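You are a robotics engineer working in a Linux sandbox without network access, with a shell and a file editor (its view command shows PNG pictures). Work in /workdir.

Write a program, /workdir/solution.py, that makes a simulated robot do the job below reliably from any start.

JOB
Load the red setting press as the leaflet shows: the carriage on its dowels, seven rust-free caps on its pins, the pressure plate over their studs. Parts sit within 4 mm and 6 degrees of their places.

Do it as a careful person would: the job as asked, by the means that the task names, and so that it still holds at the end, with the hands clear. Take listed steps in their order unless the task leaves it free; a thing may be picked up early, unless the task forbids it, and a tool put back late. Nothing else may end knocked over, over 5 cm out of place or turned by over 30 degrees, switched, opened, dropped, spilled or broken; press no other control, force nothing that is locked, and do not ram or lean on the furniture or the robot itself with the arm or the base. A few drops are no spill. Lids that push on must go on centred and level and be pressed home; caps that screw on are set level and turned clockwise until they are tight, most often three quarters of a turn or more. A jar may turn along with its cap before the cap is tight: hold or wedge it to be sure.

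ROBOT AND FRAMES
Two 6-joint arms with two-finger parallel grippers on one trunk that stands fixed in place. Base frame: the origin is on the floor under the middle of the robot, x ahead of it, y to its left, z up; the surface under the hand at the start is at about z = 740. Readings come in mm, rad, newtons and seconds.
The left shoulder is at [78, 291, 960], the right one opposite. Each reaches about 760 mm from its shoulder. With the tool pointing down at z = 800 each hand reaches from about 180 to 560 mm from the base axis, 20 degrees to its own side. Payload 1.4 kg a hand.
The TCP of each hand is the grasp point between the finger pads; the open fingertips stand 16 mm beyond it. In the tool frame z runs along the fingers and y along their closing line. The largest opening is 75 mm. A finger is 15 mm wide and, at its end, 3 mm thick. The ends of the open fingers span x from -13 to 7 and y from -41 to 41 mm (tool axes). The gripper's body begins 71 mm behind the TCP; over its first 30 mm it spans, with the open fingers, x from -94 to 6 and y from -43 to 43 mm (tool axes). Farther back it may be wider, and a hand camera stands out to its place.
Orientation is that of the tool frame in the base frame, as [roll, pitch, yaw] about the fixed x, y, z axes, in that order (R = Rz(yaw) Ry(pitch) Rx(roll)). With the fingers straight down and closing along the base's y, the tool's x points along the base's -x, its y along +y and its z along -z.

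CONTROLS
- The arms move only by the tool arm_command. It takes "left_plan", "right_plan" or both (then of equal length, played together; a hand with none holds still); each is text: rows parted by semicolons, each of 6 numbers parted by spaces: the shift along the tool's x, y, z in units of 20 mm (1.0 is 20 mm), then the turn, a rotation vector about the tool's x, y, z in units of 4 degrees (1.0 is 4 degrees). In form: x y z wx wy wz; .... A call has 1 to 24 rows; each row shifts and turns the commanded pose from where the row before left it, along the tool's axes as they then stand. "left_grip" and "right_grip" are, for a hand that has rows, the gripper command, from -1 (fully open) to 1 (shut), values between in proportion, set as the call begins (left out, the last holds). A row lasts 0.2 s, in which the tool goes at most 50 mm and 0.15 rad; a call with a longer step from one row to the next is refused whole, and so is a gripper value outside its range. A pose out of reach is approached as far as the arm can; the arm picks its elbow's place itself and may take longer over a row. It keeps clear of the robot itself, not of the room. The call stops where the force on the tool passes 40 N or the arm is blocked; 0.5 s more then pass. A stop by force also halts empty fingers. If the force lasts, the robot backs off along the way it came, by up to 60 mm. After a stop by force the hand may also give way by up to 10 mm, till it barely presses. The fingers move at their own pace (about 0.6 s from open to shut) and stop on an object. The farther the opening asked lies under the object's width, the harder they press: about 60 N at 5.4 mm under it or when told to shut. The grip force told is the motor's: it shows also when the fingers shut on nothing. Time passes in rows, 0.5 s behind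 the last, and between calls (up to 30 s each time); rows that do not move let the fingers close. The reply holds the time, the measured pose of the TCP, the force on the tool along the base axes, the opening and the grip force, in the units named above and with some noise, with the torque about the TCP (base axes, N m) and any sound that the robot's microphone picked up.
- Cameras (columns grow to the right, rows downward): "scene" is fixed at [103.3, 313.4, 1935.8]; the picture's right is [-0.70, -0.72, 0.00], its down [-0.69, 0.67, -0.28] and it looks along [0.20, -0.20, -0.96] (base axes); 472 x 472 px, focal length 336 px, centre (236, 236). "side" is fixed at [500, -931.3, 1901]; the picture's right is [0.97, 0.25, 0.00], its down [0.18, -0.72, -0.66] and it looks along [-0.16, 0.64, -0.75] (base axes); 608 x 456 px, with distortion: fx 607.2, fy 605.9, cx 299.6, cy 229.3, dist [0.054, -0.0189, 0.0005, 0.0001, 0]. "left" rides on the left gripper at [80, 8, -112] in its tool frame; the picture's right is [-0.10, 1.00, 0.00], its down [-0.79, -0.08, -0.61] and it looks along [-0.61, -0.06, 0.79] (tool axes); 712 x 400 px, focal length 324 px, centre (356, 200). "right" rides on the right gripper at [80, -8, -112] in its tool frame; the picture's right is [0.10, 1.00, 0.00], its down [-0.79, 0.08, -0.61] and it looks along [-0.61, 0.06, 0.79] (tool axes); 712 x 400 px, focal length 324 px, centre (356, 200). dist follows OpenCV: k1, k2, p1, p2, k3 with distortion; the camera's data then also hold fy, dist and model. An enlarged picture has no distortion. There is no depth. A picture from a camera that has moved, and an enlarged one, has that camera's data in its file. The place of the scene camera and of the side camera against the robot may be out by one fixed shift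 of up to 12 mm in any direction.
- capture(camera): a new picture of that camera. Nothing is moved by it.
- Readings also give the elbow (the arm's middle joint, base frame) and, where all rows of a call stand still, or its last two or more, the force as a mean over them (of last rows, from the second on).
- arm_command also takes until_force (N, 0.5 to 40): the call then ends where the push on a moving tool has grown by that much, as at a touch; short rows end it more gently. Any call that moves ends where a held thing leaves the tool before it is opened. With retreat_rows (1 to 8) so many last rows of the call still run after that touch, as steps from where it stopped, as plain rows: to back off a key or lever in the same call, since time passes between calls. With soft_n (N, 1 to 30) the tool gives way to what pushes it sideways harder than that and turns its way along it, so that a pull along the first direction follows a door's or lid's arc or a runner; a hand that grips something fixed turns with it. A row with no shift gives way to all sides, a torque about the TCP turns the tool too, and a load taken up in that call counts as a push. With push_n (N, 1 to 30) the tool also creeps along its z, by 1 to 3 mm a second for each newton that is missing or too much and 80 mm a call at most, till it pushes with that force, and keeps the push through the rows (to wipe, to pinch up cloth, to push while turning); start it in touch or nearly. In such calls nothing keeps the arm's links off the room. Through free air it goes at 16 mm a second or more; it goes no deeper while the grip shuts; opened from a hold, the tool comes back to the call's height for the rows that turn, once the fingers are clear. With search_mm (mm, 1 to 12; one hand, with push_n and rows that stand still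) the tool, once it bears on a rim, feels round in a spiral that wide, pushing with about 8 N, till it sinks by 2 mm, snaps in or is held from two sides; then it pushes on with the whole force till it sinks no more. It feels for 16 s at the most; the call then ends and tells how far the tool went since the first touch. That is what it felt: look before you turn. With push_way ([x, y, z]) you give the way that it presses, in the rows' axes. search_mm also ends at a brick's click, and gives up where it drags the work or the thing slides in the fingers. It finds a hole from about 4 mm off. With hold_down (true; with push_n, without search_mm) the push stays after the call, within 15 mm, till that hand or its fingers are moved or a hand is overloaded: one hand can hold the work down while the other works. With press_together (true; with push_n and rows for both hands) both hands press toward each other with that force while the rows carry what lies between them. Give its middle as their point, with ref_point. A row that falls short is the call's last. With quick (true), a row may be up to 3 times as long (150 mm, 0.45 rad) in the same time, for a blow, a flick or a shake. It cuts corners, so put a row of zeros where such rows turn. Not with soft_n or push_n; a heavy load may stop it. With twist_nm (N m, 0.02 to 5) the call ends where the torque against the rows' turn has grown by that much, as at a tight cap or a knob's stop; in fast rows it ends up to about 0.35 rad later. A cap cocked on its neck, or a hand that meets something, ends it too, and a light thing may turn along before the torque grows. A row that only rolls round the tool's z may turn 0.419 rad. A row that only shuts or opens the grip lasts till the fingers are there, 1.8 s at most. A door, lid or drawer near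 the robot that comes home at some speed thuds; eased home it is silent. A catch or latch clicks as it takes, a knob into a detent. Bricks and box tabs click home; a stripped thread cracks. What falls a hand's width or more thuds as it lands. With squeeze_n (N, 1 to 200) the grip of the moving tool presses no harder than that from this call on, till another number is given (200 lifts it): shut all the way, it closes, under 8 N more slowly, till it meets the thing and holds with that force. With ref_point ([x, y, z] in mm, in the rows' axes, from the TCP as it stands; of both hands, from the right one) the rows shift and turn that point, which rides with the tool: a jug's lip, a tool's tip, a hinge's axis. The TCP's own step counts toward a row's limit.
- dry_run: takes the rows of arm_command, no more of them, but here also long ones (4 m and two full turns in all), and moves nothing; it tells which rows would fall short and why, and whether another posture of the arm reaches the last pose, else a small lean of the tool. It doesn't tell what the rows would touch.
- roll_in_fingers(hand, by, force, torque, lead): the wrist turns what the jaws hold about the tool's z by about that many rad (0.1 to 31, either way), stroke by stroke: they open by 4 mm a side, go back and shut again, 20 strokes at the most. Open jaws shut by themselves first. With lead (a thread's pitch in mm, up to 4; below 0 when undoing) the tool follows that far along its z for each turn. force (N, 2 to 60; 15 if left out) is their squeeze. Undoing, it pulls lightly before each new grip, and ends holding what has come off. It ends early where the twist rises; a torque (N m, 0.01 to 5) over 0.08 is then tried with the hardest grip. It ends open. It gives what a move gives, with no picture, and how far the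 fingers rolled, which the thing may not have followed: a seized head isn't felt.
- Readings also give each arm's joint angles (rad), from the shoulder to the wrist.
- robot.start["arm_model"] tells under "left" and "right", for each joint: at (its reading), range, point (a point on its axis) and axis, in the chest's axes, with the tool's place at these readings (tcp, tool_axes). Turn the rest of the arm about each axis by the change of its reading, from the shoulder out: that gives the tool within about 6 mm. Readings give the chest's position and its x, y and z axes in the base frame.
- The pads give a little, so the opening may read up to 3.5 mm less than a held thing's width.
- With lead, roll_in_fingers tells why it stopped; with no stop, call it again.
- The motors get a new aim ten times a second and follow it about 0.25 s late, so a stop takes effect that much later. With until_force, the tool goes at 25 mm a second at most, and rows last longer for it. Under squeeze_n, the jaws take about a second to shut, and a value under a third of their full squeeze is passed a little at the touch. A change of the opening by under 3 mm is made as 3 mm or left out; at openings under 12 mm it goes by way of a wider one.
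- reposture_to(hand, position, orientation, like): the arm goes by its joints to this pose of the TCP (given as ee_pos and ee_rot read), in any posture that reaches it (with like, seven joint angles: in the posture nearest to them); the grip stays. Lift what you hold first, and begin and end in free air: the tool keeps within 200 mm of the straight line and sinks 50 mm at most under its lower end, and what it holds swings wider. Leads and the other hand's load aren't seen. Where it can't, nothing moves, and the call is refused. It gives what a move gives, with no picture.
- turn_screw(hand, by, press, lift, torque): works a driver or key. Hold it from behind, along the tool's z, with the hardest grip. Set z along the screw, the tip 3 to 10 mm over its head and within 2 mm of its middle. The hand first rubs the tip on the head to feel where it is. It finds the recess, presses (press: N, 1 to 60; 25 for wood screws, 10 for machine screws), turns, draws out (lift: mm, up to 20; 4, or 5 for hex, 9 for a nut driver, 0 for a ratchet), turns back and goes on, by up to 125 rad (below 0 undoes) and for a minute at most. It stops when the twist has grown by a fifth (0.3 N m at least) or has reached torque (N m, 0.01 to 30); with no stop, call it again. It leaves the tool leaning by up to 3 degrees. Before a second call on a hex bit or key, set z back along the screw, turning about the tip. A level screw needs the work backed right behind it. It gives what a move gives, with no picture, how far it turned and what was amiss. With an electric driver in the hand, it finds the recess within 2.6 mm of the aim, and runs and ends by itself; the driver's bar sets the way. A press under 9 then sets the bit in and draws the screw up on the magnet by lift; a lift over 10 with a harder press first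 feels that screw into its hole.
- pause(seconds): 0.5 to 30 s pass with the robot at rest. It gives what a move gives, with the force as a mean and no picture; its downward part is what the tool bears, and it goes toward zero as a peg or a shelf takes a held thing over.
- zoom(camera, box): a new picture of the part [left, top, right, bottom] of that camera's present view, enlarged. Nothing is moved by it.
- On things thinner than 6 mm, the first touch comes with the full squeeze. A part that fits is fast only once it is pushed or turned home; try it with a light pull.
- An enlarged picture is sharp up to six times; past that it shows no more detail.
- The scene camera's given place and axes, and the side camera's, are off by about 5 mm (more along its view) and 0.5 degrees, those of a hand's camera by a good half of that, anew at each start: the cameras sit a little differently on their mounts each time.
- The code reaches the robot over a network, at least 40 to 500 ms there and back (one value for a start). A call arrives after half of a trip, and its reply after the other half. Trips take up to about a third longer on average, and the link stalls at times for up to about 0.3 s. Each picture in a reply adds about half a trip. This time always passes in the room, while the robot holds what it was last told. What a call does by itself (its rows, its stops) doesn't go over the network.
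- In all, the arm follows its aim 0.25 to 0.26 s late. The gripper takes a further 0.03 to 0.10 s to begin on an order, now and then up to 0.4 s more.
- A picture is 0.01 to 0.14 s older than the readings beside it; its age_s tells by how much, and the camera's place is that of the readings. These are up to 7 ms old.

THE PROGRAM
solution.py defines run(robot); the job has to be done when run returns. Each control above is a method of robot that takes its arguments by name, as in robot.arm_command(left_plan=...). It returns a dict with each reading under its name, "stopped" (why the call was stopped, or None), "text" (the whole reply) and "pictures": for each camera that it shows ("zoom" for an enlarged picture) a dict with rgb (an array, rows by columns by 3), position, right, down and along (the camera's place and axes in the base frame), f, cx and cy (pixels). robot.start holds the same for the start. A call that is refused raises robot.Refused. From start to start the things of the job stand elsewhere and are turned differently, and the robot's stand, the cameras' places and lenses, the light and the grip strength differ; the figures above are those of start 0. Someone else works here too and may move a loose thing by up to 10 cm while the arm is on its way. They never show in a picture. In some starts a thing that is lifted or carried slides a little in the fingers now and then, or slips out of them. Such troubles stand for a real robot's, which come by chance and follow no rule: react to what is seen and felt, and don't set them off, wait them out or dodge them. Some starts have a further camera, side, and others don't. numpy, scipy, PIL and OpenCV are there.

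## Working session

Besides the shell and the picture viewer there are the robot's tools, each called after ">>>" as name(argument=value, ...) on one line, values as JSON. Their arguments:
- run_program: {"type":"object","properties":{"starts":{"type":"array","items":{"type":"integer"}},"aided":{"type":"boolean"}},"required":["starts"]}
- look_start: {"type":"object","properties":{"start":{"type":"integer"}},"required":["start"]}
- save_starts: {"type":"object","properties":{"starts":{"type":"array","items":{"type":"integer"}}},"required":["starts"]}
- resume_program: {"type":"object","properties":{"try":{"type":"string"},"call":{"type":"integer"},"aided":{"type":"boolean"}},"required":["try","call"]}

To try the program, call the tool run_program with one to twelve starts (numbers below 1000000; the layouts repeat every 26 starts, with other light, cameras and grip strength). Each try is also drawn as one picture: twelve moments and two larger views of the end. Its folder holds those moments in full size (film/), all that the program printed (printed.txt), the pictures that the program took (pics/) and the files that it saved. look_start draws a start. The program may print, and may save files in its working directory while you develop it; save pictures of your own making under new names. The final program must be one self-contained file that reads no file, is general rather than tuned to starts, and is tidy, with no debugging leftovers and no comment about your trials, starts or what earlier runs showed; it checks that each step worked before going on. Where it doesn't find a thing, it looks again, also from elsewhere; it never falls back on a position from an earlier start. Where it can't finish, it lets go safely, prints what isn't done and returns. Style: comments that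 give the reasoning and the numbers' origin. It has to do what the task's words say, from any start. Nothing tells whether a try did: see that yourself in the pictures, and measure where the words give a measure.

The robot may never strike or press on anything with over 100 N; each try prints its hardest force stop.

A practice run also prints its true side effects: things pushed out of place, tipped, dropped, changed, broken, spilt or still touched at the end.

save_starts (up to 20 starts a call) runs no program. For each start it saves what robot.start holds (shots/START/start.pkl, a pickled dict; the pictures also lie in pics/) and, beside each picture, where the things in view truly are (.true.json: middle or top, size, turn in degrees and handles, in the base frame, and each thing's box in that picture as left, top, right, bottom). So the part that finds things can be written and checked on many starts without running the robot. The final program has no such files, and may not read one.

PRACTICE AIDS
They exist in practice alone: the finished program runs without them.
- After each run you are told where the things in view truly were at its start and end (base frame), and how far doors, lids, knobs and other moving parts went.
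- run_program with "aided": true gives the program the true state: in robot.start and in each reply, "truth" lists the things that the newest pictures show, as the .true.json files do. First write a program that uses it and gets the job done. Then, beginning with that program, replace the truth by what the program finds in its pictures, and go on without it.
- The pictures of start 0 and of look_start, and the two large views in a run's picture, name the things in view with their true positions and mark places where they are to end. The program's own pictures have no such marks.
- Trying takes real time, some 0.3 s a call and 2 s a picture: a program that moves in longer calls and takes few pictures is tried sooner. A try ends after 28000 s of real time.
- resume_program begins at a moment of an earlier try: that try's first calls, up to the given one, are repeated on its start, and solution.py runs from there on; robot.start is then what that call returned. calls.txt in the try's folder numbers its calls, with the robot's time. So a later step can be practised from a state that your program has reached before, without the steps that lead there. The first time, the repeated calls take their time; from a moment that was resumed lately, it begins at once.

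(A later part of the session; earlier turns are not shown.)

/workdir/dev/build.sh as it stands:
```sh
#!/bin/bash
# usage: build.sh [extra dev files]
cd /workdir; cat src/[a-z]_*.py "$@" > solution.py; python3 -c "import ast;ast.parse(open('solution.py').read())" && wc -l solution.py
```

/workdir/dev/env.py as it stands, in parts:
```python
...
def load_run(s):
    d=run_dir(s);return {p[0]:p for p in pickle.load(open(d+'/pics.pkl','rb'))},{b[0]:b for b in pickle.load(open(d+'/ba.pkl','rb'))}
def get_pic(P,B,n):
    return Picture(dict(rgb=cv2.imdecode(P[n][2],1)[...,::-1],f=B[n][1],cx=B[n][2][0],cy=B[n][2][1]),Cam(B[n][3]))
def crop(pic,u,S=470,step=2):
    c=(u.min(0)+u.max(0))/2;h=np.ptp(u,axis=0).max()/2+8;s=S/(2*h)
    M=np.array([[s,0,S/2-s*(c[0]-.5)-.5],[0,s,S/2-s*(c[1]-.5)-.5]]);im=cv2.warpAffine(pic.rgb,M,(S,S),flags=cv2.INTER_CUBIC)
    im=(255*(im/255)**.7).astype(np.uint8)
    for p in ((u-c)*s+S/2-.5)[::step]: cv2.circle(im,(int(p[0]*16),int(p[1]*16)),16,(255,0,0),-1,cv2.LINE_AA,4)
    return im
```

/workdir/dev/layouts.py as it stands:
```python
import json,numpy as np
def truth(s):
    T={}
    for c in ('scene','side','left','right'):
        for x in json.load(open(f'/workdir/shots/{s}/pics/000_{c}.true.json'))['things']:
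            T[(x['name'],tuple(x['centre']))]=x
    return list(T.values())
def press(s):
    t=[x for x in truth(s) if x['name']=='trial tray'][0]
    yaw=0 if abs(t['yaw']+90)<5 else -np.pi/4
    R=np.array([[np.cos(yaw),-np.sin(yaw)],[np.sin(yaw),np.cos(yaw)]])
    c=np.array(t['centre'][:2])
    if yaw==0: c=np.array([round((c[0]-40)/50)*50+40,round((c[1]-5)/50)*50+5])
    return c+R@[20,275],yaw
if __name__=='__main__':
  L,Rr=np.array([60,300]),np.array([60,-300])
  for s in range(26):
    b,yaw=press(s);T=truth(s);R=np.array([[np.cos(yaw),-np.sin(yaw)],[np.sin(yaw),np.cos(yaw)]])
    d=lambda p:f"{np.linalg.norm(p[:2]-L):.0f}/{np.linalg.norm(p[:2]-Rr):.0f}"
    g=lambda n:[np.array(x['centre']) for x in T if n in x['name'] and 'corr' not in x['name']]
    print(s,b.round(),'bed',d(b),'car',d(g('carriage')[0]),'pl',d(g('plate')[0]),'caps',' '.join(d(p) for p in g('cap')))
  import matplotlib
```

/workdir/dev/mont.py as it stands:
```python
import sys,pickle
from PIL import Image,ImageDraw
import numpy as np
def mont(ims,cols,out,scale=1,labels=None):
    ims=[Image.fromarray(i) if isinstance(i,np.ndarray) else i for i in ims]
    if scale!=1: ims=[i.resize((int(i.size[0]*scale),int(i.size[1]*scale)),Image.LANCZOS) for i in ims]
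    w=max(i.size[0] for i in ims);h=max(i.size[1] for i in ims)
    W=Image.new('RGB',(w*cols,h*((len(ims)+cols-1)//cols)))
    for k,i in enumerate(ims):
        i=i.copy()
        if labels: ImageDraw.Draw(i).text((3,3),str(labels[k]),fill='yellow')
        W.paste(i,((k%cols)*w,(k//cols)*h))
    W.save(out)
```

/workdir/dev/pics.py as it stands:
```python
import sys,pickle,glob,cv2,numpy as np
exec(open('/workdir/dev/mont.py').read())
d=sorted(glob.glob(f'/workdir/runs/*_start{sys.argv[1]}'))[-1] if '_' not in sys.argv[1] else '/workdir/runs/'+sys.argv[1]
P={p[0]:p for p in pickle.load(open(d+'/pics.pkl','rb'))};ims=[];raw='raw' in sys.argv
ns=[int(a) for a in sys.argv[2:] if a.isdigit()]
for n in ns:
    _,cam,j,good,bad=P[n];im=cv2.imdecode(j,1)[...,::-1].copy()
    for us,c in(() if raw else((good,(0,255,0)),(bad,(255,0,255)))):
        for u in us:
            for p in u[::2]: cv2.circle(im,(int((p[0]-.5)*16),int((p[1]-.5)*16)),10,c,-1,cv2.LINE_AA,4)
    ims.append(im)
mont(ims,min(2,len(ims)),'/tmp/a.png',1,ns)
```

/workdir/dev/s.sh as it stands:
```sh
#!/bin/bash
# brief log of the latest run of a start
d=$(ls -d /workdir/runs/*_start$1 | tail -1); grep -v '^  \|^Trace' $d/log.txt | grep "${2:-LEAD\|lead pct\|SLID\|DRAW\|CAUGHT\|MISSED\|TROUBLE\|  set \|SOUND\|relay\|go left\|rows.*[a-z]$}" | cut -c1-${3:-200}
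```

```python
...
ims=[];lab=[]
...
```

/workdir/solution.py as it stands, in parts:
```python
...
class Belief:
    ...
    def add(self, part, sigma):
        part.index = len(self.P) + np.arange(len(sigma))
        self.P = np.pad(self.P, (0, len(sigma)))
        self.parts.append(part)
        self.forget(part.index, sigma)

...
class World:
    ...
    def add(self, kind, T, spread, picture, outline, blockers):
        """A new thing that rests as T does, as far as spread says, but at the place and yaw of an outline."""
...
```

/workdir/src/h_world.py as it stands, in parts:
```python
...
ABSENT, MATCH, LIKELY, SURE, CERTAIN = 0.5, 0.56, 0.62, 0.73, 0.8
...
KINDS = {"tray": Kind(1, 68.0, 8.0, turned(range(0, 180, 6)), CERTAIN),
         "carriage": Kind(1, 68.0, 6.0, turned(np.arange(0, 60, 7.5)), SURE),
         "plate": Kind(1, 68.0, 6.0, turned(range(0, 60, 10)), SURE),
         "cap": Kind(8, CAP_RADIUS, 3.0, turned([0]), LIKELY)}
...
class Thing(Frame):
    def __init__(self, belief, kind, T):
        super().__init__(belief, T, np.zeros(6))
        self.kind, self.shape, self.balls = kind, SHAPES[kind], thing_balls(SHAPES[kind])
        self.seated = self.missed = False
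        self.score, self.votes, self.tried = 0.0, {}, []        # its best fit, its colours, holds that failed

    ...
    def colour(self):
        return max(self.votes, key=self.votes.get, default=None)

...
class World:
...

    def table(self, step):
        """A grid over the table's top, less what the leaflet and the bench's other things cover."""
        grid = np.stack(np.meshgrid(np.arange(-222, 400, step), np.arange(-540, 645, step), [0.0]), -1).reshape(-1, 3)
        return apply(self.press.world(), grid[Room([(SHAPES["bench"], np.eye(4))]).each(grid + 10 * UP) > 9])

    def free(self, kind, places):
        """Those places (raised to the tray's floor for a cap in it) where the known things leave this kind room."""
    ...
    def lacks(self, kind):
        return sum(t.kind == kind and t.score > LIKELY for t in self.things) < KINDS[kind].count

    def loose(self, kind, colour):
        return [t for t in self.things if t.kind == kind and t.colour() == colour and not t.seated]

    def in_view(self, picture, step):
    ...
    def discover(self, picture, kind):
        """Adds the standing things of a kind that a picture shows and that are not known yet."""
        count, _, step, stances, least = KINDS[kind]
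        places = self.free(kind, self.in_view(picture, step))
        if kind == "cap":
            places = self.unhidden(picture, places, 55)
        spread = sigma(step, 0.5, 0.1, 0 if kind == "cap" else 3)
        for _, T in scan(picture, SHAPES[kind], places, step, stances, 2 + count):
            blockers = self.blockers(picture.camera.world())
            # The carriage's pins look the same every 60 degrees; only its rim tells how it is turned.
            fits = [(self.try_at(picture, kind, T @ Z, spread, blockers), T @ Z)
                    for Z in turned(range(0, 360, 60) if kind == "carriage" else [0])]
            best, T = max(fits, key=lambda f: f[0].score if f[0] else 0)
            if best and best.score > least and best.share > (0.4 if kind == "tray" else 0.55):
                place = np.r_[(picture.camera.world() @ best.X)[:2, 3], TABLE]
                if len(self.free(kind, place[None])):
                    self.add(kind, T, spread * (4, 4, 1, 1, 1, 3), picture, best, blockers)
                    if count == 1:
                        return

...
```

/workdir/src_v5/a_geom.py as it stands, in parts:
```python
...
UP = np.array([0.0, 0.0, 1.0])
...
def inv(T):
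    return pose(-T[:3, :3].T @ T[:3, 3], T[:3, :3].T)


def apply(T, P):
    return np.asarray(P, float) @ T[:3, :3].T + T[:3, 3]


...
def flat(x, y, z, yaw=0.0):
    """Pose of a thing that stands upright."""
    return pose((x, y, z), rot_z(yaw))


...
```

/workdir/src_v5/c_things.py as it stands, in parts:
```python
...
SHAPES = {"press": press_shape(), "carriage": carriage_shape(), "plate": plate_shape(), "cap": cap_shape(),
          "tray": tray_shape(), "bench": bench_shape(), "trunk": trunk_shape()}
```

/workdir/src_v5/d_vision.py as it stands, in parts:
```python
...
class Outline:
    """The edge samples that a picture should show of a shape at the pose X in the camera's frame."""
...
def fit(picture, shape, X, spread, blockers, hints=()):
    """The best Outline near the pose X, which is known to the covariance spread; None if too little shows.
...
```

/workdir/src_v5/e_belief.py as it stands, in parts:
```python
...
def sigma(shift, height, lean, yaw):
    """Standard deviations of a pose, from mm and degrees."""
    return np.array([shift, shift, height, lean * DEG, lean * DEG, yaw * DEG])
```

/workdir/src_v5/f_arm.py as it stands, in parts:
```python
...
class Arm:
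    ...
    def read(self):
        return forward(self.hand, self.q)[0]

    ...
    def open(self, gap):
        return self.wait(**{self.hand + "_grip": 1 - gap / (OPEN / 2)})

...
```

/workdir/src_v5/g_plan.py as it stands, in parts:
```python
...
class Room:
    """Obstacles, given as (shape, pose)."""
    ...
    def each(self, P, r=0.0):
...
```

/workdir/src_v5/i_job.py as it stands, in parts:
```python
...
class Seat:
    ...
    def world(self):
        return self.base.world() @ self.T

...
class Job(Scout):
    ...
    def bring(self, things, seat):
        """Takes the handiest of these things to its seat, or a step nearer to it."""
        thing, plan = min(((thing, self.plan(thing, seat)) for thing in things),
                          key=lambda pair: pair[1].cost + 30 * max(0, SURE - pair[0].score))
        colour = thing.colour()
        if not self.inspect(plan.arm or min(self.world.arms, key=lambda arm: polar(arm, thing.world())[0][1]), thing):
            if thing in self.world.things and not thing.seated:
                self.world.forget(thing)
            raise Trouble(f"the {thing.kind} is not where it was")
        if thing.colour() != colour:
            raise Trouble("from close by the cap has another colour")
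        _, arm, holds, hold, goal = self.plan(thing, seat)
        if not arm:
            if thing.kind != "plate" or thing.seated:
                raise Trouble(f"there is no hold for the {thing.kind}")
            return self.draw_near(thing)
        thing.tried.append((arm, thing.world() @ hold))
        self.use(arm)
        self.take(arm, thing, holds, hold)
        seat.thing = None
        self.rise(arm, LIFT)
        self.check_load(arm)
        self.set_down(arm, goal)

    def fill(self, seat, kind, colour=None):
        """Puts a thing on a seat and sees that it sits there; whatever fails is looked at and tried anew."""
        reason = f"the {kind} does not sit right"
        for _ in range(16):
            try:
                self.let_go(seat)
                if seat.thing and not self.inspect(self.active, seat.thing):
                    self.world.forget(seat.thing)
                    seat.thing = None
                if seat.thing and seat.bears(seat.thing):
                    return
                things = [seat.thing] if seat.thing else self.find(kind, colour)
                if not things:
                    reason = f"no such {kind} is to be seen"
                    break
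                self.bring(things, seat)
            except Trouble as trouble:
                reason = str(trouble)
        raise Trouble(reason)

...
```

```bash
cd /workdir; sed -n '173p;178p;183p' runs/029_start339/log.txt | cut -c1-200; python3 - <<'EOF'
exec(open('/workdir/dev/env.py').read())
P,B=load_run(339);ims=[];lab=[]
for n,b in B.items():
    press=[T for k,T in b[6] if k=='press'][0]
    for x in b[4]:
        if x[0]=='cap' and (inv(press)@b[3]@x[4])[1,3]>500 and len(ims)<5:
            pic=get_pic(P,B,n);o=Outline(pic,SHAPES['cap'],x[4]);ims.append(crop(pic,o.u,300));lab.append(f'{n} {x[5]:.2f}')
print(lab)
mont(ims,5,'/tmp/a.png',1,lab)
EOF
python3 -c "
import sys;sys.argv=['x']
exec(open('/workdir/dev/env.py').read())
P,B=load_run(339);print(''.join(f'{n}{P[n][1][0]} ' for n in sorted(P) if n<22))"
```

```text
[328]   pic99 left brigh16:0.61/0.6/13 | no:  
[331]   pic100 left brigh16:0.61/0.7/2 | no:  
[333]   pic101 left brigh16:0.58/0.8/0 | no:  
['99 0.61', '100 0.61', '101 0.58', '103 0.68', '104 0.61']
1f 2f 3f 4f 5f 6f 7f 8f 9f 10f 11f 12f 13f 14f 15f 16f 17f 18f 19l 20l 21l 
```

View /tmp/a.png

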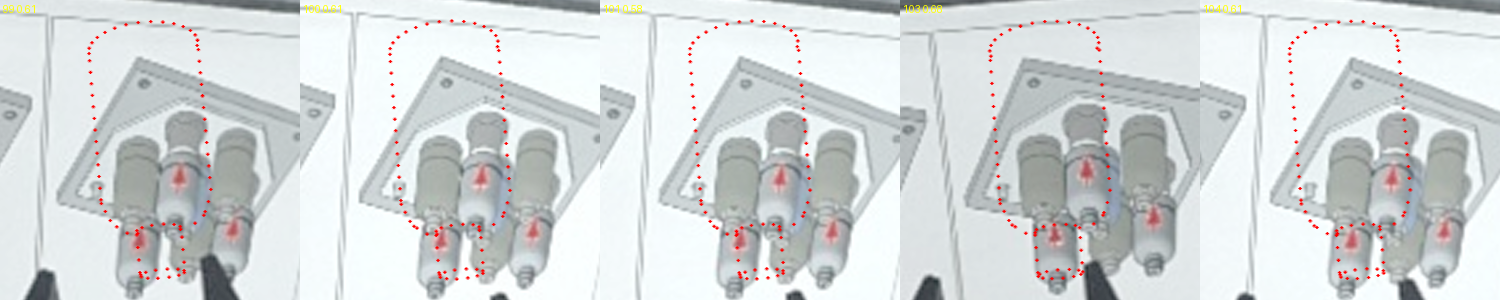

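```bash
cd /workdir; python3 - <<'EOF'
def rep(f,*pairs):
    s=open(f).read()
    for old,new in pairs:
        assert s.count(old)==1,(old,s.count(old))
        s=s.replace(old,new)
    open(f,'w').write(s)
rep('src/h_world.py',
('''        self.seated = self.missed = False
''','''        self.seated = self.missed = self.set_aside = False
'''),
('''    def table(self, step):
        """A grid over the table's top, less what the leaflet and the bench's other things cover."""
        grid = np.stack(np.meshgrid(np.arange(-222, 400, step), np.arange(-540, 645, step), [0.0]), -1).reshape(-1, 3)
        return apply(self.press.world(), grid[Room([(SHAPES["bench"], np.eye(4))]).each(grid + 10 * UP) > 9])
''','''    def uncovered(self, places):
        """Those places that neither the leaflet, whose drawings look like caps, nor the bench's other things cover."""
        return places[Room([(SHAPES["bench"], self.press.world())]).each(places + 20 * UP) > 15]

    def table(self, step):
        grid = np.stack(np.meshgrid(np.arange(-222, 400, step), np.arange(-540, 645, step), [0.0]), -1).reshape(-1, 3)
        return self.uncovered(apply(self.press.world(), grid))
'''),
('''        return sum(t.kind == kind and t.score > LIKELY for t in self.things) < KINDS[kind].count
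''','''        return sum(t.kind == kind and t.score > LIKELY and not t.set_aside for t in self.things) < KINDS[kind].count
'''),
('''t.colour() == colour and not t.seated]
''','''t.colour() == colour and not (t.seated or t.set_aside)]
'''),
('''                if len(self.free(kind, place[None])):
''','''                if len(self.free(kind, self.uncovered(place[None]))):
'''))
rep('src/i_job.py',
('''            if thing.kind != "plate" or thing.seated:
''','''            if thing.kind != "plate" or thing.seated:
                thing.set_aside = True        # it may be a false find, so others are sought
'''),
('''f"no such {kind} is to be seen"''','''f"no such {kind} is to be seen within reach"'''))
EOF
awk 'length>120' src/*.py; grep -n "calculator" src/c_things.py
```

```text
92:    s.block(box_points((265, 445), (-385, -255), (0, 25)))                # calculator
```

```bash
cd /workdir; sed -i 's/thing.set_aside = True        # it may be/thing.set_aside = not thing.seated        # it may be/' src/i_job.py; cat > dev/x_ghost.py <<'EOF'

_unc=World.uncovered
World.uncovered=lambda s,p: p if len(p)==1 else p[Room([(SHAPES["bench"], s.press.world())]).each(p + 10 * UP) > 9]
EOF
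dev/build.sh dev/x_debug.py dev/x_ghost.py
```

```text
1982 solution.py
```

>>> run_program(starts=[339], aided=true)

```text
start 339: the program ran to its end; ended at 778 s after 445 calls; force stops 0; side effects: none; picture: runs/030_start339/film.png
truly, at the start (base frame, mm): setting carriage middle [405.0, 390.0, 769.0], turned 173.0 degrees; blue datum cap middle [556.0, -56.0, 779.0], turned -82.0 degrees; olive trial cap middle [329.0, 139.0, 779.0], turned 137.0 degrees; bright trial cap middle [335.0, -176.0, 779.0], turned -123.0 degrees; olive trial cap middle [443.0, -56.0, 779.0], turned 88.0 degrees; bright trial cap middle [499.0, -302.0, 779.0], turned -165.0 degrees; olive trial cap middle [662.0, -90.0, 779.0], turned -110.0 degrees; bright trial cap middle [323.0, 4.0, 779.0], turned 57.0 degrees; pressure plate middle [588.0, 446.0, 758.0], turned -77.0 degrees; laundry crate middle [500.0, -595.0, 775.0], turned -90.0 degrees; corroded trial cap middle [459.0, -114.0, 785.0], turned -90.0 degrees; trial tray middle [490.0, -146.0, 755.0], turned -90.0 degrees
truly, at the end (base frame, mm): setting carriage middle [505.0, 130.0, 803.0], turned -90.0 degrees; blue datum cap middle [504.0, 129.0, 826.0], turned -123.0 degrees; olive trial cap middle [548.0, 155.0, 826.0], turned 86.0 degrees; bright trial cap middle [505.0, 179.0, 826.0], turned -84.0 degrees; olive trial cap middle [504.0, 80.0, 826.0], turned 37.0 degrees; bright trial cap middle [462.0, 104.0, 826.0], turned -155.0 degrees; olive trial cap middle [461.0, 154.0, 826.0], turned -81.0 degrees; bright trial cap middle [547.0, 105.0, 826.0], turned 137.0 degrees; pressure plate middle [505.0, 129.0, 867.0], turned -150.0 degrees
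The press is loaded.
MB 365 real 641 cpu 165
```

```bash
cd /workdir; grep -n "found brigh\|TROUBLE" runs/030_start339/log.txt | cut -c1-140; for s in 341 343 344 346 348 350 352; do echo == $s; dev/s.sh $s 'DRAW\|CAUGHT\|MISSED\|TROUBLE\|SOUND\|found.* 0\.[67][0-9] \|rows.*[a-z]$' 150 | cut -c1-130; done
```

```text
4:[24]   found brigh16 0.63 [213.  535.9   0. ] yaw -0.5 lean 0.0
9:[24]   found brigh21 0.78 [-171.2 -308.7   -0. ] yaw -0.5 lean 0.0
11:[24]   found brigh23 0.76 [-183.4 -126.9   -0. ] yaw -0.5 lean 0.0
176:[326] TROUBLE there is no hold for the cap
177:[348]   found brigh24 0.75 [  -5.7 -436.1   -0. ] yaw 0.4 lean 0.0
== 341
[40]   found brigh16 0.77 [ -14.4 -177.    -0. ] yaw -0.2 lean 0.0
[40]   found brigh18 0.78 [-178.9 -254.    -0. ] yaw -0.2 lean 0.0
[40]   found brigh23 0.71 [ 201.4 -238.9   -0. ] yaw -0.2 lean 0.0
== 343
[26]   found rusty16 0.77 [ -46.7 -245.9    6. ] yaw 0.3 lean 0.0
[26]   found brigh17 0.76 [-171.4 -120.6   -0. ] yaw 0.3 lean 0.0
[26]   found brigh19 0.70 [ 101.  -401.3   -0. ] yaw 0.3 lean 0.0
[26]   found brigh22 0.64 [ 199.7 -288.9    0. ] yaw 0.3 lean 0.0
[291]     left rows 9 {} F [ 0.1  0.9 -1.5] gap 0.0 stopped in row 5 (left hand): the held thing left the tool; the commanded pose
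[291] TROUBLE the hand was stopped (stopped in row 5 (left hand): the held thing left the tool; the commanded pose is now the meas
[295]   found brigh24 0.74 [-170.5 -119.6    0. ] yaw 0.5 lean 0.0
== 344
[22]   found brigh17 0.71 [-172.9   42.8   -0. ] yaw 0.4 lean 0.0
[22]   found brigh18 0.75 [ 224.7 -337.2   -0. ] yaw 0.4 lean 0.0
[22]   found brigh19 0.69 [ 200.  -210.5   -0. ] yaw 0.4 lean 0.0
[22]   found rusty20 0.78 [ -46.8 -245.6    6. ] yaw 0.4 lean 0.0
[65]     left rows 9 {} F [ 0.5  0.8 -0.8] gap 0.0 stopped in row 7 (left hand): the held thing left the tool; the commanded pose 
[65] TROUBLE the hand was stopped (stopped in row 7 (left hand): the held thing left the tool; the commanded pose is now the measu
[421]     left rows 9 {} F [ 1.7  0.2 -0.9] gap 0.0 stopped in row 6 (left hand): the held thing left the tool; the commanded pose
[421] TROUBLE the hand was stopped (stopped in row 6 (left hand): the held thing left the tool; the commanded pose is now the meas
== 346
[24]   found brigh18 0.78 [  81.6 -427.8   -0. ] yaw 0.1 lean 0.0
[24]   found brigh20 0.66 [-176.8 -285.3   -0. ] yaw 0.1 lean 0.0
[24]   found brigh22 0.69 [-165.1 -172.6   -0. ] yaw 0.1 lean 0.0
== 348
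[22]   found brigh16 0.74 [-141.6  -17.8   -0. ] yaw 0.1 lean 0.0
[22]   found brigh18 0.77 [ 147.6 -173.8   -0. ] yaw 0.1 lean 0.0
[22]   found brigh21 0.79 [   1.4 -404.1   -0. ] yaw 0.1 lean 0.0
== 350
[17]   found brigh17 0.73 [ 209.9 -202.3   -0. ] yaw -0.2 lean 0.0
[17]   found brigh18 0.69 [  12.1 -170.4   -0. ] yaw -0.2 lean 0.0
[17]   found olive21 0.78 [ -38.3 -313.2    6. ] yaw -0.2 lean 0.0
[17]   found brigh22 0.78 [  17.7 -434.4    0. ] yaw -0.2 lean 0.0
== 352
[23]   found brigh20 0.78 [-161.2 -176.6   -0. ] yaw -0.0 lean 0.0
[34]   found olive23 0.66 [ -87.2 -348.7    6. ] yaw -0.0 lean 0.0
[34]   found cap24 0.64 [-123.1 -180.    -0. ] yaw -0.0 lean 0.0
[38]   pic29 left press12:0.89/0.6/8 plate15:0.91/0.8/1 olive16:0.74/0.6/0 olive17:0.88/0.5/0 rusty19:0.85/0.6/0 brigh20:0.88/1.0/
[56]   pic36 left carri14:0.82/0.7/1 press12:0.75/0.2/8 olive16:0.79/0.9/0 olive17:0.74/0.5/0 rusty19:0.83/0.3/0 brigh20:0.73/0.3/
[92]   found brigh25 0.78 [ 223.7 -184.4    0.1] yaw 0.7 lean 0.0
[282]     right rows 9 {} F [ 0.8  0.3 -0.2] gap 0.0 stopped in row 5 (right hand): the held thing left the tool; the commanded po
[282] TROUBLE the hand was stopped (stopped in row 5 (right hand): the held thing left the tool; the commanded pose is now the mea
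[285]   found brigh26 0.79 [  32.5 -184.7   -0. ] yaw 0.8 lean 0.0
```

```bash
cd /workdir; dev/build.sh; python3 - <<'EOF'
import ast,re,collections
src=open('solution.py').read();t=ast.parse(src)
words=collections.Counter(re.findall(r'[A-Za-z_]\w*',re.sub(r'#.*','',src)))
names=set()
for n in ast.walk(t):
    if isinstance(n,(ast.FunctionDef,ast.ClassDef)): names.add(n.name)
    if isinstance(n,ast.Name) and isinstance(n.ctx,ast.Store): names.add(n.id)
    if isinstance(n,ast.Attribute) and isinstance(n.ctx,ast.Store): names.add(n.attr)
    if isinstance(n,ast.arg): names.add(n.arg)
    if isinstance(n,(ast.Import,ast.ImportFrom)): names|={a.asname or a.name for a in n.names}
print('once:',[n for n in names if words[n]<2])
for f in ast.walk(t):
    if isinstance(f,ast.FunctionDef):
        st={n.id for n in ast.walk(f) if isinstance(n,ast.Name) and isinstance(n.ctx,ast.Store)}|{a.arg for a in f.args.args}
        ld={n.id for n in ast.walk(f) if isinstance(n,ast.Name) and isinstance(n.ctx,ast.Load)}
        u=st-ld-{'_','self'}
        if u: print(f.name,u)
print(re.findall(r'.*\b(?:start \d|trial|earlier run|debug|TODO|truth).*',src))
EOF
grep -n -A3 '^$' solution.py | awk 'BEGIN{c=0}{if($0~/^[0-9]+[:-]$/){c++; if(c>2) print "blank3 at",$0}else c=0}'
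```

```text
1900 solution.py
once: []
[]
blank3 at 146:
blank3 at 147:
```

```bash
cd /workdir; python3 - <<'EOF'
f='src/a_geom.py'
s=open(f).read().rstrip('\n')+'\n'
doc='''"""Loads the setting press: the carriage on its dowels, seven rust-free caps on its pins, the plate on their studs.

The arms' readings are several degrees out and the parts have only 2 mm of play, so nothing is placed blind.
Edge models of the things are fitted to the pictures, and one Kalman filter ties together what the cameras see,
where they sit and how the joints err.  Each part is found, looked at from close by, taken in a hold that is free
both where it stands and where it goes, lowered while the hand's camera sees it and its seat together, and checked.
What has been moved, has slipped or sits askew is sought again and taken anew.
"""
'''
open(f,'w').write(doc+s)
EOF
awk 'length>120' src/*.py; rm -rf src_v5; cp -r src src_v5; dev/build.sh dev/x_debug.py; python3 -c "print([(s,s%26) for s in (353,354,356,357,358,359,360,361)])"
```

```text
1985 solution.py
[(353, 15), (354, 16), (356, 18), (357, 19), (358, 20), (359, 21), (360, 22), (361, 23)]
```

>>> run_program(starts=[353,354,356,357,358,359,360,361], aided=true)

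```text
start 353: the program ran to its end; ended at 1072 s after 297 calls; force stops 0; side effects: sp cap0 on the floor; picture: runs/031_start353/film.png
truly, at the start (base frame, mm): setting carriage middle [346.0, 330.0, 769.0], turned -56.0 degrees; blue datum cap middle [297.0, -133.0, 779.0], turned 19.0 degrees; olive trial cap middle [270.0, -300.0, 779.0], turned -152.0 degrees; bright trial cap middle [688.0, -248.0, 779.0], turned 173.0 degrees; olive trial cap middle [296.0, 59.0, 779.0], turned 105.0 degrees; bright trial cap middle [277.0, -43.0, 779.0], turned -169.0 degrees; olive trial cap middle [652.0, -322.0, 779.0], turned -167.0 degrees; bright trial cap middle [529.0, -357.0, 779.0], turned 153.0 degrees; pressure plate middle [554.0, 332.0, 758.0], turned 159.0 degrees; corroded trial cap middle [409.0, -213.0, 785.0], turned -90.0 degrees; trial tray middle [440.0, -245.0, 755.0], turned -90.0 degrees; laundry crate middle [450.0, -695.0, 775.0], turned -90.0 degrees
truly, at the end (base frame, mm): setting carriage middle [456.0, 30.0, 803.0], turned -90.0 degrees; blue datum cap middle [376.0, -103.0, 18.0], turned -61.0 degrees; olive trial cap middle [270.0, -300.0, 779.0], turned -152.0 degrees; bright trial cap middle [688.0, -248.0, 779.0], turned 173.0 degrees; olive trial cap middle [296.0, 59.0, 779.0], turned 105.0 degrees; bright trial cap middle [277.0, -43.0, 779.0], turned -169.0 degrees; olive trial cap middle [652.0, -322.0, 779.0], turned -167.0 degrees; bright trial cap middle [529.0, -357.0, 779.0], turned 153.0 degrees; pressure plate middle [554.0, 332.0, 758.0], turned 159.0 degrees
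Stopped: no such cap is to be seen within reach. Not in place: the blue cap of pin 0, the olive cap of pin 1, the olive cap of pin 5, the olive cap of pin 3, the bright cap of pin 6, the bright cap of pin 2, the bright cap of pin 4, the pressure plate.
MB 455 real 1486 cpu 674

start 354: the program ran to its end; ended at 915 s after 408 calls; force stops 0; side effects: none; picture: runs/031_start354/film.png
truly, at the start (base frame, mm): setting carriage middle [409.0, 284.0, 769.0], turned 121.0 degrees; blue datum cap middle [717.0, -200.0, 779.0], turned 13.0 degrees; olive trial cap middle [353.0, -4.0, 779.0], turned 59.0 degrees; bright trial cap middle [396.0, -276.0, 785.0], turned -90.0 degrees; olive trial cap middle [634.0, -152.0, 779.0], turned 133.0 degrees; bright trial cap middle [377.0, -103.0, 779.0], turned 154.0 degrees; olive trial cap middle [443.0, -407.0, 779.0], turned 23.0 degrees; bright trial cap middle [479.0, -347.0, 779.0], turned -176.0 degrees; pressure plate middle [616.0, 296.0, 758.0], turned 2.0 degrees; corroded trial cap middle [459.0, -213.0, 785.0], turned -90.0 degrees; trial tray middle [490.0, -245.0, 755.0], turned -90.0 degrees; laundry crate middle [500.0, -695.0, 775.0], turned -90.0 degrees
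truly, at the end (base frame, mm): setting carriage middle [504.0, 30.0, 803.0], turned -90.0 degrees; blue datum cap middle [503.0, 29.0, 826.0], turned 23.0 degrees; olive trial cap middle [547.0, 55.0, 826.0], turned 120.0 degrees; bright trial cap middle [462.0, 4.0, 826.0], turned -109.0 degrees; olive trial cap middle [461.0, 54.0, 826.0], turned 84.0 degrees; bright trial cap middle [547.0, 5.0, 826.0], turned 134.0 degrees; olive trial cap middle [504.0, -21.0, 826.0], turned 24.0 degrees; bright trial cap middle [505.0, 79.0, 826.0], turned 175.0 degrees; pressure plate middle [505.0, 29.0, 867.0], turned -30.0 degrees
The press is loaded.
MB 380 real 1059 cpu 169

start 356: the program ran to its end; ended at 735 s after 371 calls; force stops 0; side effects: none; picture: runs/031_start356/film.png
truly, at the start (base frame, mm): setting carriage middle [317.0, 518.0, 769.0], turned 66.0 degrees; blue datum cap middle [687.0, 37.0, 779.0], turned 47.0 degrees; olive trial cap middle [338.0, 53.0, 779.0], turned 68.0 degrees; bright trial cap middle [225.0, -69.0, 779.0], turned -55.0 degrees; olive trial cap middle [523.0, 54.0, 779.0], turned -98.0 degrees; bright trial cap middle [257.0, -158.0, 779.0], turned 37.0 degrees; olive trial cap middle [257.0, 160.0, 779.0], turned 83.0 degrees; bright trial cap middle [228.0, 59.0, 779.0], turned 7.0 degrees; pressure plate middle [522.0, 499.0, 758.0], turned 22.0 degrees; laundry crate middle [400.0, -495.0, 775.0], turned -90.0 degrees; corroded trial cap middle [358.0, -13.0, 785.0], turned -90.0 degrees; trial tray middle [390.0, -45.0, 755.0], turned -90.0 degrees
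truly, at the end (base frame, mm): setting carriage middle [406.0, 230.0, 803.0], turned -90.0 degrees; blue datum cap middle [406.0, 230.0, 826.0], turned 49.0 degrees; olive trial cap middle [406.0, 179.0, 826.0], turned 30.0 degrees; bright trial cap middle [449.0, 205.0, 826.0], turned 27.0 degrees; olive trial cap middle [363.0, 254.0, 826.0], turned -117.0 degrees; bright trial cap middle [406.0, 280.0, 826.0], turned 138.0 degrees; olive trial cap middle [448.0, 255.0, 826.0], turned -157.0 degrees; bright trial cap middle [362.0, 205.0, 826.0], turned 78.0 degrees; pressure plate middle [406.0, 229.0, 867.0], turned 30.0 degrees
The press is loaded.
MB 344 real 879 cpu 139

start 357: the program ran to its end; ended at 765 s after 416 calls; force stops 0; side effects: none; picture: runs/031_start357/film.png
truly, at the start (base frame, mm): setting carriage middle [373.0, 290.0, 769.0], turned -73.0 degrees; blue datum cap middle [349.0, -414.0, 779.0], turned -164.0 degrees; olive trial cap middle [300.0, -63.0, 779.0], turned 66.0 degrees; bright trial cap middle [296.0, -158.0, 779.0], turned 16.0 degrees; olive trial cap middle [628.0, -375.0, 779.0], turned 34.0 degrees; bright trial cap middle [280.0, -381.0, 779.0], turned 89.0 degrees; olive trial cap middle [500.0, -421.0, 779.0], turned -49.0 degrees; bright trial cap middle [656.0, -223.0, 779.0], turned -119.0 degrees; pressure plate middle [549.0, 259.0, 758.0], turned 89.0 degrees; corroded trial cap middle [408.0, -263.0, 785.0], turned -90.0 degrees; trial tray middle [440.0, -295.0, 755.0], turned -90.0 degrees
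truly, at the end (base frame, mm): setting carriage middle [455.0, -21.0, 803.0], turned -90.0 degrees; olive trial cap middle [498.0, 5.0, 826.0], turned 127.0 degrees; bright trial cap middle [500.0, -45.0, 826.0], turned -60.0 degrees; olive trial cap middle [411.0, 3.0, 826.0], turned 84.0 degrees; bright trial cap middle [454.0, 28.0, 826.0], turned 59.0 degrees; olive trial cap middle [455.0, -71.0, 826.0], turned -5.0 degrees; bright trial cap middle [412.0, -45.0, 826.0], turned -170.0 degrees; pressure plate middle [455.0, -21.0, 867.0], turned 31.0 degrees
The press is loaded.
MB 311 real 919 cpu 136

start 358: the program ran to its end; ended at 802 s after 441 calls; force stops 0; side effects: none; picture: runs/031_start358/film.png
truly, at the start (base frame, mm): setting carriage middle [348.0, 533.0, 769.0], turned 53.0 degrees; blue datum cap middle [613.0, -209.0, 779.0], turned -24.0 degrees; olive trial cap middle [294.0, 252.0, 779.0], turned -156.0 degrees; bright trial cap middle [431.0, -204.0, 779.0], turned 133.0 degrees; olive trial cap middle [642.0, -37.0, 779.0], turned -137.0 degrees; bright trial cap middle [295.0, 110.0, 779.0], turned 159.0 degrees; olive trial cap middle [360.0, -254.0, 779.0], turned -25.0 degrees; bright trial cap middle [690.0, -118.0, 779.0], turned 81.0 degrees; pressure plate middle [567.0, 501.0, 758.0], turned -48.0 degrees; laundry crate middle [450.0, -545.0, 775.0], turned -90.0 degrees; corroded trial cap middle [408.0, -63.0, 785.0], turned -90.0 degrees; trial tray middle [440.0, -95.0, 755.0], turned -90.0 degrees
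truly, at the end (base frame, mm): setting carriage middle [456.0, 180.0, 803.0], turned -90.0 degrees; olive trial cap middle [498.0, 205.0, 826.0], turned -66.0 degrees; bright trial cap middle [455.0, 229.0, 826.0], turned 133.0 degrees; olive trial cap middle [413.0, 204.0, 826.0], turned -100.0 degrees; bright trial cap middle [498.0, 156.0, 826.0], turned -102.0 degrees; olive trial cap middle [455.0, 130.0, 826.0], turned 95.0 degrees; bright trial cap middle [413.0, 156.0, 826.0], turned 120.0 degrees; pressure plate middle [456.0, 180.0, 867.0], turned -90.0 degrees
The press is loaded.
MB 370 real 935 cpu 146

start 359: the program ran to its end; ended at 586 s after 324 calls; force stops 0; side effects: none; picture: runs/031_start359/film.png
truly, at the start (base frame, mm): setting carriage middle [325.0, 556.0, 769.0], turned -6.0 degrees; blue datum cap middle [325.0, -135.0, 779.0], turned 50.0 degrees; olive trial cap middle [420.0, 103.0, 779.0], turned -150.0 degrees; bright trial cap middle [331.0, 304.0, 779.0], turned -114.0 degrees; olive trial cap middle [299.0, 239.0, 779.0], turned 100.0 degrees; bright trial cap middle [623.0, 19.0, 779.0], turned 75.0 degrees; olive trial cap middle [535.0, 111.0, 779.0], turned -11.0 degrees; bright trial cap middle [508.0, -130.0, 779.0], turned -135.0 degrees; pressure plate middle [577.0, 534.0, 758.0], turned -99.0 degrees; laundry crate middle [450.0, -445.0, 775.0], turned -90.0 degrees; trial tray middle [440.0, 5.0, 755.0], turned -90.0 degrees; corroded trial cap middle [408.0, 37.0, 785.0], turned -90.0 degrees
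truly, at the end (base frame, mm): setting carriage middle [455.0, 280.0, 803.0], turned -90.0 degrees; blue datum cap middle [454.0, 280.0, 826.0], turned 107.0 degrees; olive trial cap middle [454.0, 230.0, 826.0], turned -160.0 degrees; bright trial cap middle [499.0, 256.0, 826.0], turned -38.0 degrees; olive trial cap middle [498.0, 306.0, 826.0], turned -160.0 degrees; bright trial cap middle [412.0, 255.0, 826.0], turned 145.0 degrees; olive trial cap middle [411.0, 304.0, 826.0], turned -16.0 degrees; bright trial cap middle [455.0, 329.0, 826.0], turned -146.0 degrees; pressure plate middle [455.0, 281.0, 867.0], turned -89.0 degrees
The press is loaded.
MB 357 real 790 cpu 142

start 360: the program ran to its end; ended at 852 s after 390 calls; force stops 0; side effects: none; picture: runs/031_start360/film.png
truly, at the start (base frame, mm): setting carriage middle [321.0, 349.0, 769.0], turned -73.0 degrees; blue datum cap middle [423.0, -332.0, 779.0], turned 95.0 degrees; olive trial cap middle [261.0, -162.0, 779.0], turned 30.0 degrees; bright trial cap middle [230.0, -61.0, 779.0], turned -64.0 degrees; olive trial cap middle [321.0, -390.0, 779.0], turned 108.0 degrees; bright trial cap middle [218.0, -314.0, 779.0], turned 145.0 degrees; olive trial cap middle [600.0, -217.0, 779.0], turned 53.0 degrees; bright trial cap middle [273.0, 7.0, 779.0], turned -151.0 degrees; pressure plate middle [543.0, 320.0, 758.0], turned -18.0 degrees; corroded trial cap middle [369.0, -214.0, 785.0], turned -89.0 degrees; trial tray middle [402.0, -244.0, 755.0], turned -89.0 degrees
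truly, at the end (base frame, mm): setting carriage middle [405.0, 30.0, 803.0], turned -90.0 degrees; blue datum cap middle [404.0, 29.0, 826.0], turned -170.0 degrees; olive trial cap middle [449.0, 54.0, 826.0], turned 71.0 degrees; bright trial cap middle [447.0, 4.0, 826.0], turned -3.0 degrees; olive trial cap middle [361.0, 54.0, 826.0], turned -102.0 degrees; bright trial cap middle [362.0, 5.0, 826.0], turned -104.0 degrees; olive trial cap middle [404.0, -21.0, 826.0], turned 83.0 degrees; bright trial cap middle [406.0, 80.0, 826.0], turned -80.0 degrees; pressure plate middle [404.0, 30.0, 867.0], turned -31.0 degrees
The press is loaded.
MB 380 real 981 cpu 162

start 361: the program ran to its end; ended at 1098 s after 496 calls; force stops 0; side effects: none; picture: runs/031_start361/film.png
truly, at the start (base frame, mm): setting carriage middle [271.0, 362.0, 769.0], turned 121.0 degrees; blue datum cap middle [365.0, -355.0, 779.0], turned -124.0 degrees; olive trial cap middle [211.0, -345.0, 779.0], turned 133.0 degrees; bright trial cap middle [278.0, -331.0, 779.0], turned -1.0 degrees; olive trial cap middle [231.0, -35.0, 779.0], turned -109.0 degrees; bright trial cap middle [201.0, 35.0, 779.0], turned 57.0 degrees; olive trial cap middle [520.0, -117.0, 779.0], turned -117.0 degrees; bright trial cap middle [564.0, -185.0, 779.0], turned -106.0 degrees; pressure plate middle [459.0, 441.0, 758.0], turned 4.0 degrees; laundry crate middle [350.0, -645.0, 775.0], turned -90.0 degrees; corroded trial cap middle [309.0, -163.0, 785.0], turned -90.0 degrees; trial tray middle [340.0, -195.0, 755.0], turned -90.0 degrees
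truly, at the end (base frame, mm): setting carriage middle [355.0, 80.0, 803.0], turned -90.0 degrees; blue datum cap middle [355.0, 79.0, 826.0], turned -133.0 degrees; olive trial cap middle [311.0, 105.0, 826.0], turned 104.0 degrees; bright trial cap middle [354.0, 129.0, 826.0], turned -30.0 degrees; olive trial cap middle [397.0, 105.0, 826.0], turned 172.0 degrees; bright trial cap middle [201.0, 35.0, 779.0], turned 57.0 degrees; olive trial cap middle [354.0, 30.0, 826.0], turned 174.0 degrees; bright trial cap middle [397.0, 56.0, 826.0], turned -65.0 degrees; pressure plate middle [459.0, 441.0, 758.0], turned 4.0 degrees
Stopped: the cap is not where it was. Not in place: the bright cap of pin 4, the pressure plate.
MB 376 real 1249 cpu 268
```

```bash
cd /workdir; echo == 353; grep -n "" runs/031_start353/log.txt | sed -n '/plan blue/,$p' | head -24 | cut -c1-190; echo == 361; grep -n "found\|TROUBLE\|inspected brigh" runs/031_start361/log.txt | cut -c1-150 | sed -n '4,34p'
```

```text
== 353
35:[71] plan blue21 [-159.  -164.3    0.1] yaw 0.1 lean 0.0 cost 0.2 left  tilt 25 head -60 direct
36:[73]   pic47 left press12:0.88/0.2/2 olive18:0.96/0.3/0 blue21:0.94/1.0/1 | no: car:0.97/0.1/1 
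37:[73] inspected blue21 True [-159.  -164.3    0.1] yaw 0.1 lean 0.1 TRUE blue d [297.0, -133.0, 779.0] y19.0 t0
38:[73] plan blue21 [-159.  -164.3    0.1] yaw 0.1 lean 0.1 cost 0.2 left  tilt 25 head -60 direct
39:[73] take blue21
40:[74]     left rows 5 {'left_grip': 0.36} F [ 0.   1.6 -0.1] gap 23.5 
41:[76]   pic48 left press12:0.84/0.2/1 olive18:0.91/0.9/0 blue21:0.89/0.9/1 olive23:0.97/0.7/0 | no:  
42:[79]   pic49 left press12:0.80/0.2/2 blue21:0.85/0.8/0 olive23:0.98/0.5/0 | no:  
43:[81]     left rows 5 {'left_grip': 1.0} F [ 0.6  0.3 -0.1] gap 13.8 
44:[82]     left rows 9 {} F [ 0.5 -0.9 -1. ] gap 0.0 stopped in row 9 (left hand): the held thing left the tool; the commanded pose is now the measured one
45:[82]     go left [-0.7  0.5  0.5] [-0.1 -0.1  0.1] F [ 0.5 -0.9 -1. ]
46:[82] TROUBLE the hand was stopped (stopped in row 9 (left hand): the held thing left the tool; the commanded pose is now the measured one)
47:[83]     left rows 5 {'left_grip': 1.0} F [ 0.7  0.  -0.1] gap 0.0 
48:[85]   pic50 left press12:0.88/0.3/2 carri14:0.91/0.2/1 brigh16:0.69/0.3/0 olive18:0.92/0.8/0 rusty22:0.91/0.4/0 olive23:0.96/0.7/0 | no:  
49:[127]   pic85 right press12:0.92/0.7/3 carri14:0.92/1.0/6 brigh16:0.82/0.6/0 olive17:0.95/1.0/0 olive18:0.96/0.3/0 brigh20:0.87/1.0/0 | no:  
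50:[130]   pic86 right press12:0.92/0.5/7 carri14:0.89/1.0/1 brigh16:0.86/1.0/0 olive17:0.93/1.0/0 olive18:0.97/0.4/0 brigh20:0.81/1.0/0 rusty22:0.73/0.5/0 | no:  
51:[132]   pic87 right carri14:0.92/0.4/5 brigh16:0.96/0.6/2 olive23:0.87/1.0/1 | no: pre:0.92/0.1/8 
52:[134]   pic88 right brigh19:0.89/0.5/1 rusty22:0.90/0.7/1 olive23:0.83/0.2/0 | no: pre:0.99/0.1/2 
53:[136]   pic89 right brigh19:0.89/1.0/2 | no:  
54:[138]   pic90 right press12:0.91/0.5/2 carri14:0.88/0.6/3 brigh16:0.90/0.4/1 olive18:0.91/0.9/0 brigh19:0.81/1.0/0 brigh20:0.89/0.7/0 rusty22:0.87/0.7/1 | no:  
55:[138]   found brigh24 0.78 [ 173.9 -313.7    0. ] yaw -0.2 lean 0.0
56:[138]   found brigh25 0.65 [ 131.5 -306.5    0. ] yaw -0.2 lean 0.0
57:[141]   pic91 right press12:0.99/0.3/7 olive18:0.86/0.2/0 brigh20:0.86/0.8/2 | no: cap:0.26/0.5/2 cap:0.07/0.3/1 
58:[143]   pic92 right olive18:0.95/1.0/1 brigh20:0.83/0.3/0 | no: pre:0.99/0.1/0 cap:0.26/0.8/2 cap:0.15/0.8/7 MISSED brigh24 brigh25
== 361
4:[24]   found brigh16 0.76 [ 210.9 -266.7   -0. ] yaw -0.1 lean 0.0
5:[24]   found brigh17 0.73 [-155.5  -45.7    0. ] yaw -0.1 lean 0.0
6:[24]   found blue18 0.93 [  10.4 -439.    -0. ] yaw -0.1 lean 0.0
7:[24]   found brigh19 0.81 [ -77.5 -415.1   -0. ] yaw -0.1 lean 0.0
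8:[24]   found rusty20 0.86 [ -46.5 -245.8    6. ] yaw -0.1 lean 0.0
9:[24]   found olive21 0.85 [-124.6 -116.2   -0. ] yaw -0.1 lean 0.0
10:[24]   found olive22 0.85 [-144.5 -429.    -0. ] yaw -0.1 lean 0.0
11:[37]   found olive23 0.87 [ 166.8 -198.7   -0. ] yaw 0.0 lean 0.0
131:[258] inspected brigh16 True [ 210.8 -267.1   -0.8] yaw -1.1 lean 0.0 TRUE bright [564.0, -185.0, 779.0] y-106.0 t0
152:[311] inspected brigh16 True [ 42.6 -24.5  47.8] yaw 40.0 lean 0.3 TRUE bright [397.0, 56.0, 826.0] y-65.0 t0
156:[313] inspected brigh19 True [ -77.7 -414.9    0. ] yaw -1.1 lean 0.1 TRUE bright [278.0, -331.0, 779.0] y-1.0 t0
174:[346] inspected brigh19 True [-0.7 49.4 48. ] yaw -30.0 lean 0.4 TRUE bright [354.0, 129.0, 826.0] y-30.0 t0
177:[353] inspected brigh17 True [-155.6  -45.4    0.1] yaw -1.1 lean 0.0 TRUE bright [201.0, 35.0, 779.0] y57.0 t0
182:[357] TROUBLE the cap is not where it was
184:[360]   found brigh24 0.76 [-155.9  -46.1   -0.1] yaw -1.1 lean 0.0
187:[363] inspected brigh24 True [-155.5  -45.6    0. ] yaw -1.1 lean 0.0 TRUE bright [201.0, 35.0, 779.0] y57.0 t0
192:[367] TROUBLE the cap is not where it was
194:[370]   found brigh25 0.77 [-155.9  -46.    -0.1] yaw -1.1 lean 0.0
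197:[372] inspected brigh25 True [-155.5  -45.5    0.1] yaw -1.1 lean 0.0 TRUE bright [201.0, 35.0, 779.0] y57.0 t0
202:[376] TROUBLE the cap is not where it was
204:[380]   found brigh26 0.75 [-155.9  -46.    -0.1] yaw -1.1 lean 0.0
207:[383] inspected brigh26 True [-155.5  -45.5    0. ] yaw -1.1 lean 0.0 TRUE bright [201.0, 35.0, 779.0] y57.0 t0
212:[386] TROUBLE the cap is not where it was
214:[389]   found brigh27 0.82 [-155.9  -46.    -0.1] yaw -1.1 lean 0.0
217:[391] inspected brigh27 True [-155.5  -45.5    0. ] yaw -1.1 lean 0.0 TRUE bright [201.0, 35.0, 779.0] y57.0 t0
222:[395] TROUBLE the cap is not where it was
224:[398]   found brigh28 0.76 [-155.9  -46.    -0.1] yaw -1.1 lean 0.0
227:[400] inspected brigh28 True [-155.5  -45.5    0. ] yaw -1.1 lean 0.0 TRUE bright [201.0, 35.0, 779.0] y57.0 t0
232:[404] TROUBLE the cap is not where it was
234:[407]   found brigh29 0.74 [-156.   -45.9   -0.1] yaw -1.1 lean 0.0
237:[409] inspected brigh29 True [-155.6  -45.5    0. ] yaw -1.1 lean 0.0 TRUE bright [201.0, 35.0, 779.0] y57.0 t0
```

```bash
cd /workdir; sed -n '176,192p' runs/031_start361/log.txt | cut -c1-190; n=$(sed -n '180p' runs/031_start361/log.txt | grep -o 'pic[0-9]*' | tr -d pic); python3 dev/pics.py 361 $((n-1)) $n $((n+1)) $((n+2))
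```

```text
[353]   pic115 left press12:0.93/0.1/5 carri14:0.89/0.3/6 brigh16:0.95/0.1/0 brigh17:0.66/1.0/1 blue18:0.87/0.4/0 olive22:0.84/0.8/2 olive23:0.81/0.8/2 | no:  
[353] inspected brigh17 True [-155.6  -45.4    0.1] yaw -1.1 lean 0.0 TRUE bright [201.0, 35.0, 779.0] y57.0 t0
[353] plan brigh17 [-155.6  -45.4    0.1] yaw -1.1 lean 0.0 cost 1.2 left  tilt 5 head -10 direct
[353] take brigh17
[354]     left rows 5 {'left_grip': 0.36} F [-0.3  0.6 -0.5] gap 24.0 
[357]   pic116 left press12:0.86/0.3/2 carri14:0.96/0.1/2 brigh19:0.89/0.2/0 rusty20:0.88/0.4/0 olive22:0.87/0.3/1 | no: cap:0.44/1.0/1 MISSED brigh17
[357] TROUBLE the cap is not where it was
[360]   pic117 left press12:0.86/0.1/5 | no: car:0.88/0.0/0 cap:0.77/0.1/0 
[360]   found brigh24 0.76 [-155.9  -46.1   -0.1] yaw -1.1 lean 0.0
[360] plan brigh24 [-155.9  -46.1   -0.1] yaw -1.1 lean 0.0 cost 1.2 left  tilt 5 head -10 direct
[363]   pic118 left press12:0.94/0.1/3 carri14:0.90/0.3/5 brigh16:0.96/0.1/0 blue18:0.88/0.3/0 olive22:0.86/0.7/1 olive23:0.83/0.8/2 brigh24:0.62/1.0/1 | no:  
[363] inspected brigh24 True [-155.5  -45.6    0. ] yaw -1.1 lean 0.0 TRUE bright [201.0, 35.0, 779.0] y57.0 t0
[363] plan brigh24 [-155.5  -45.6    0. ] yaw -1.1 lean 0.0 cost 1.2 left  tilt 5 head -10 direct
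[363] take brigh24
[364]     left rows 5 {'left_grip': 0.36} F [0.4 0.1 0. ] gap 24.0 
[367]   pic119 left press12:0.86/0.3/1 carri14:0.95/0.1/1 brigh19:0.89/0.2/0 rusty20:0.88/0.3/0 olive22:0.89/0.3/1 | no: cap:0.45/1.0/1 MISSED brigh24
[367] TROUBLE the cap is not where it was
```

View /tmp/a.png

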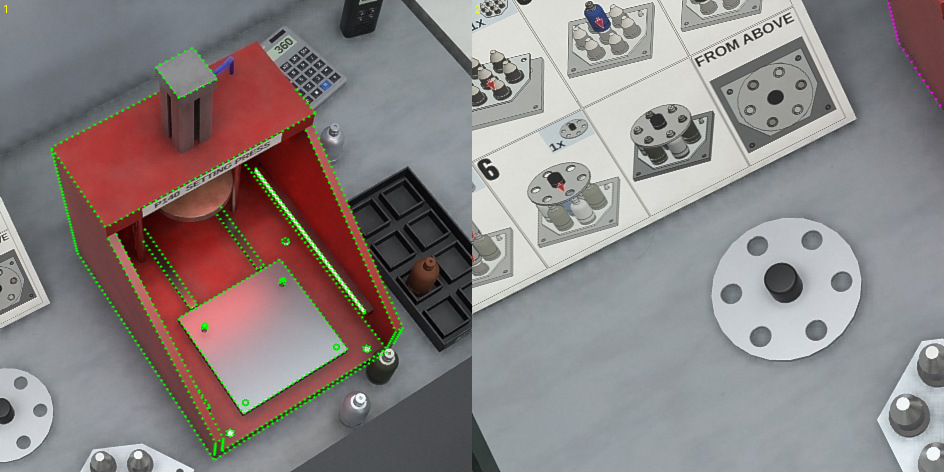

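```bash
cd /workdir; python3 - <<'EOF'
exec(open('/workdir/dev/env.py').read())
P,B=load_run(361);ims=[];lab=[]
for n in (115,116,118,119):
    pic=get_pic(P,B,n);b=B[n];press=[T for k,T in b[6] if k=='press'][0]
    X=inv(b[3])@press@flat(-155.6,-45.4,0)
    o=fit(pic,SHAPES['cap'],X,np.diag(sigma(1.5,1.5,.5,.5)**2),[])
    im=crop(pic,o.u,340,3);ims+= [im];lab+=[f'{n} {o.score:.2f} faint {pic.faint:.1f}']
    print(lab[-1])
mont(ims,4,'/tmp/a.png',1,lab)
EOF
```

```text
115 0.63 faint 2.0
116 0.45 faint 2.0
118 0.60 faint 2.0
119 0.45 faint 2.0
```

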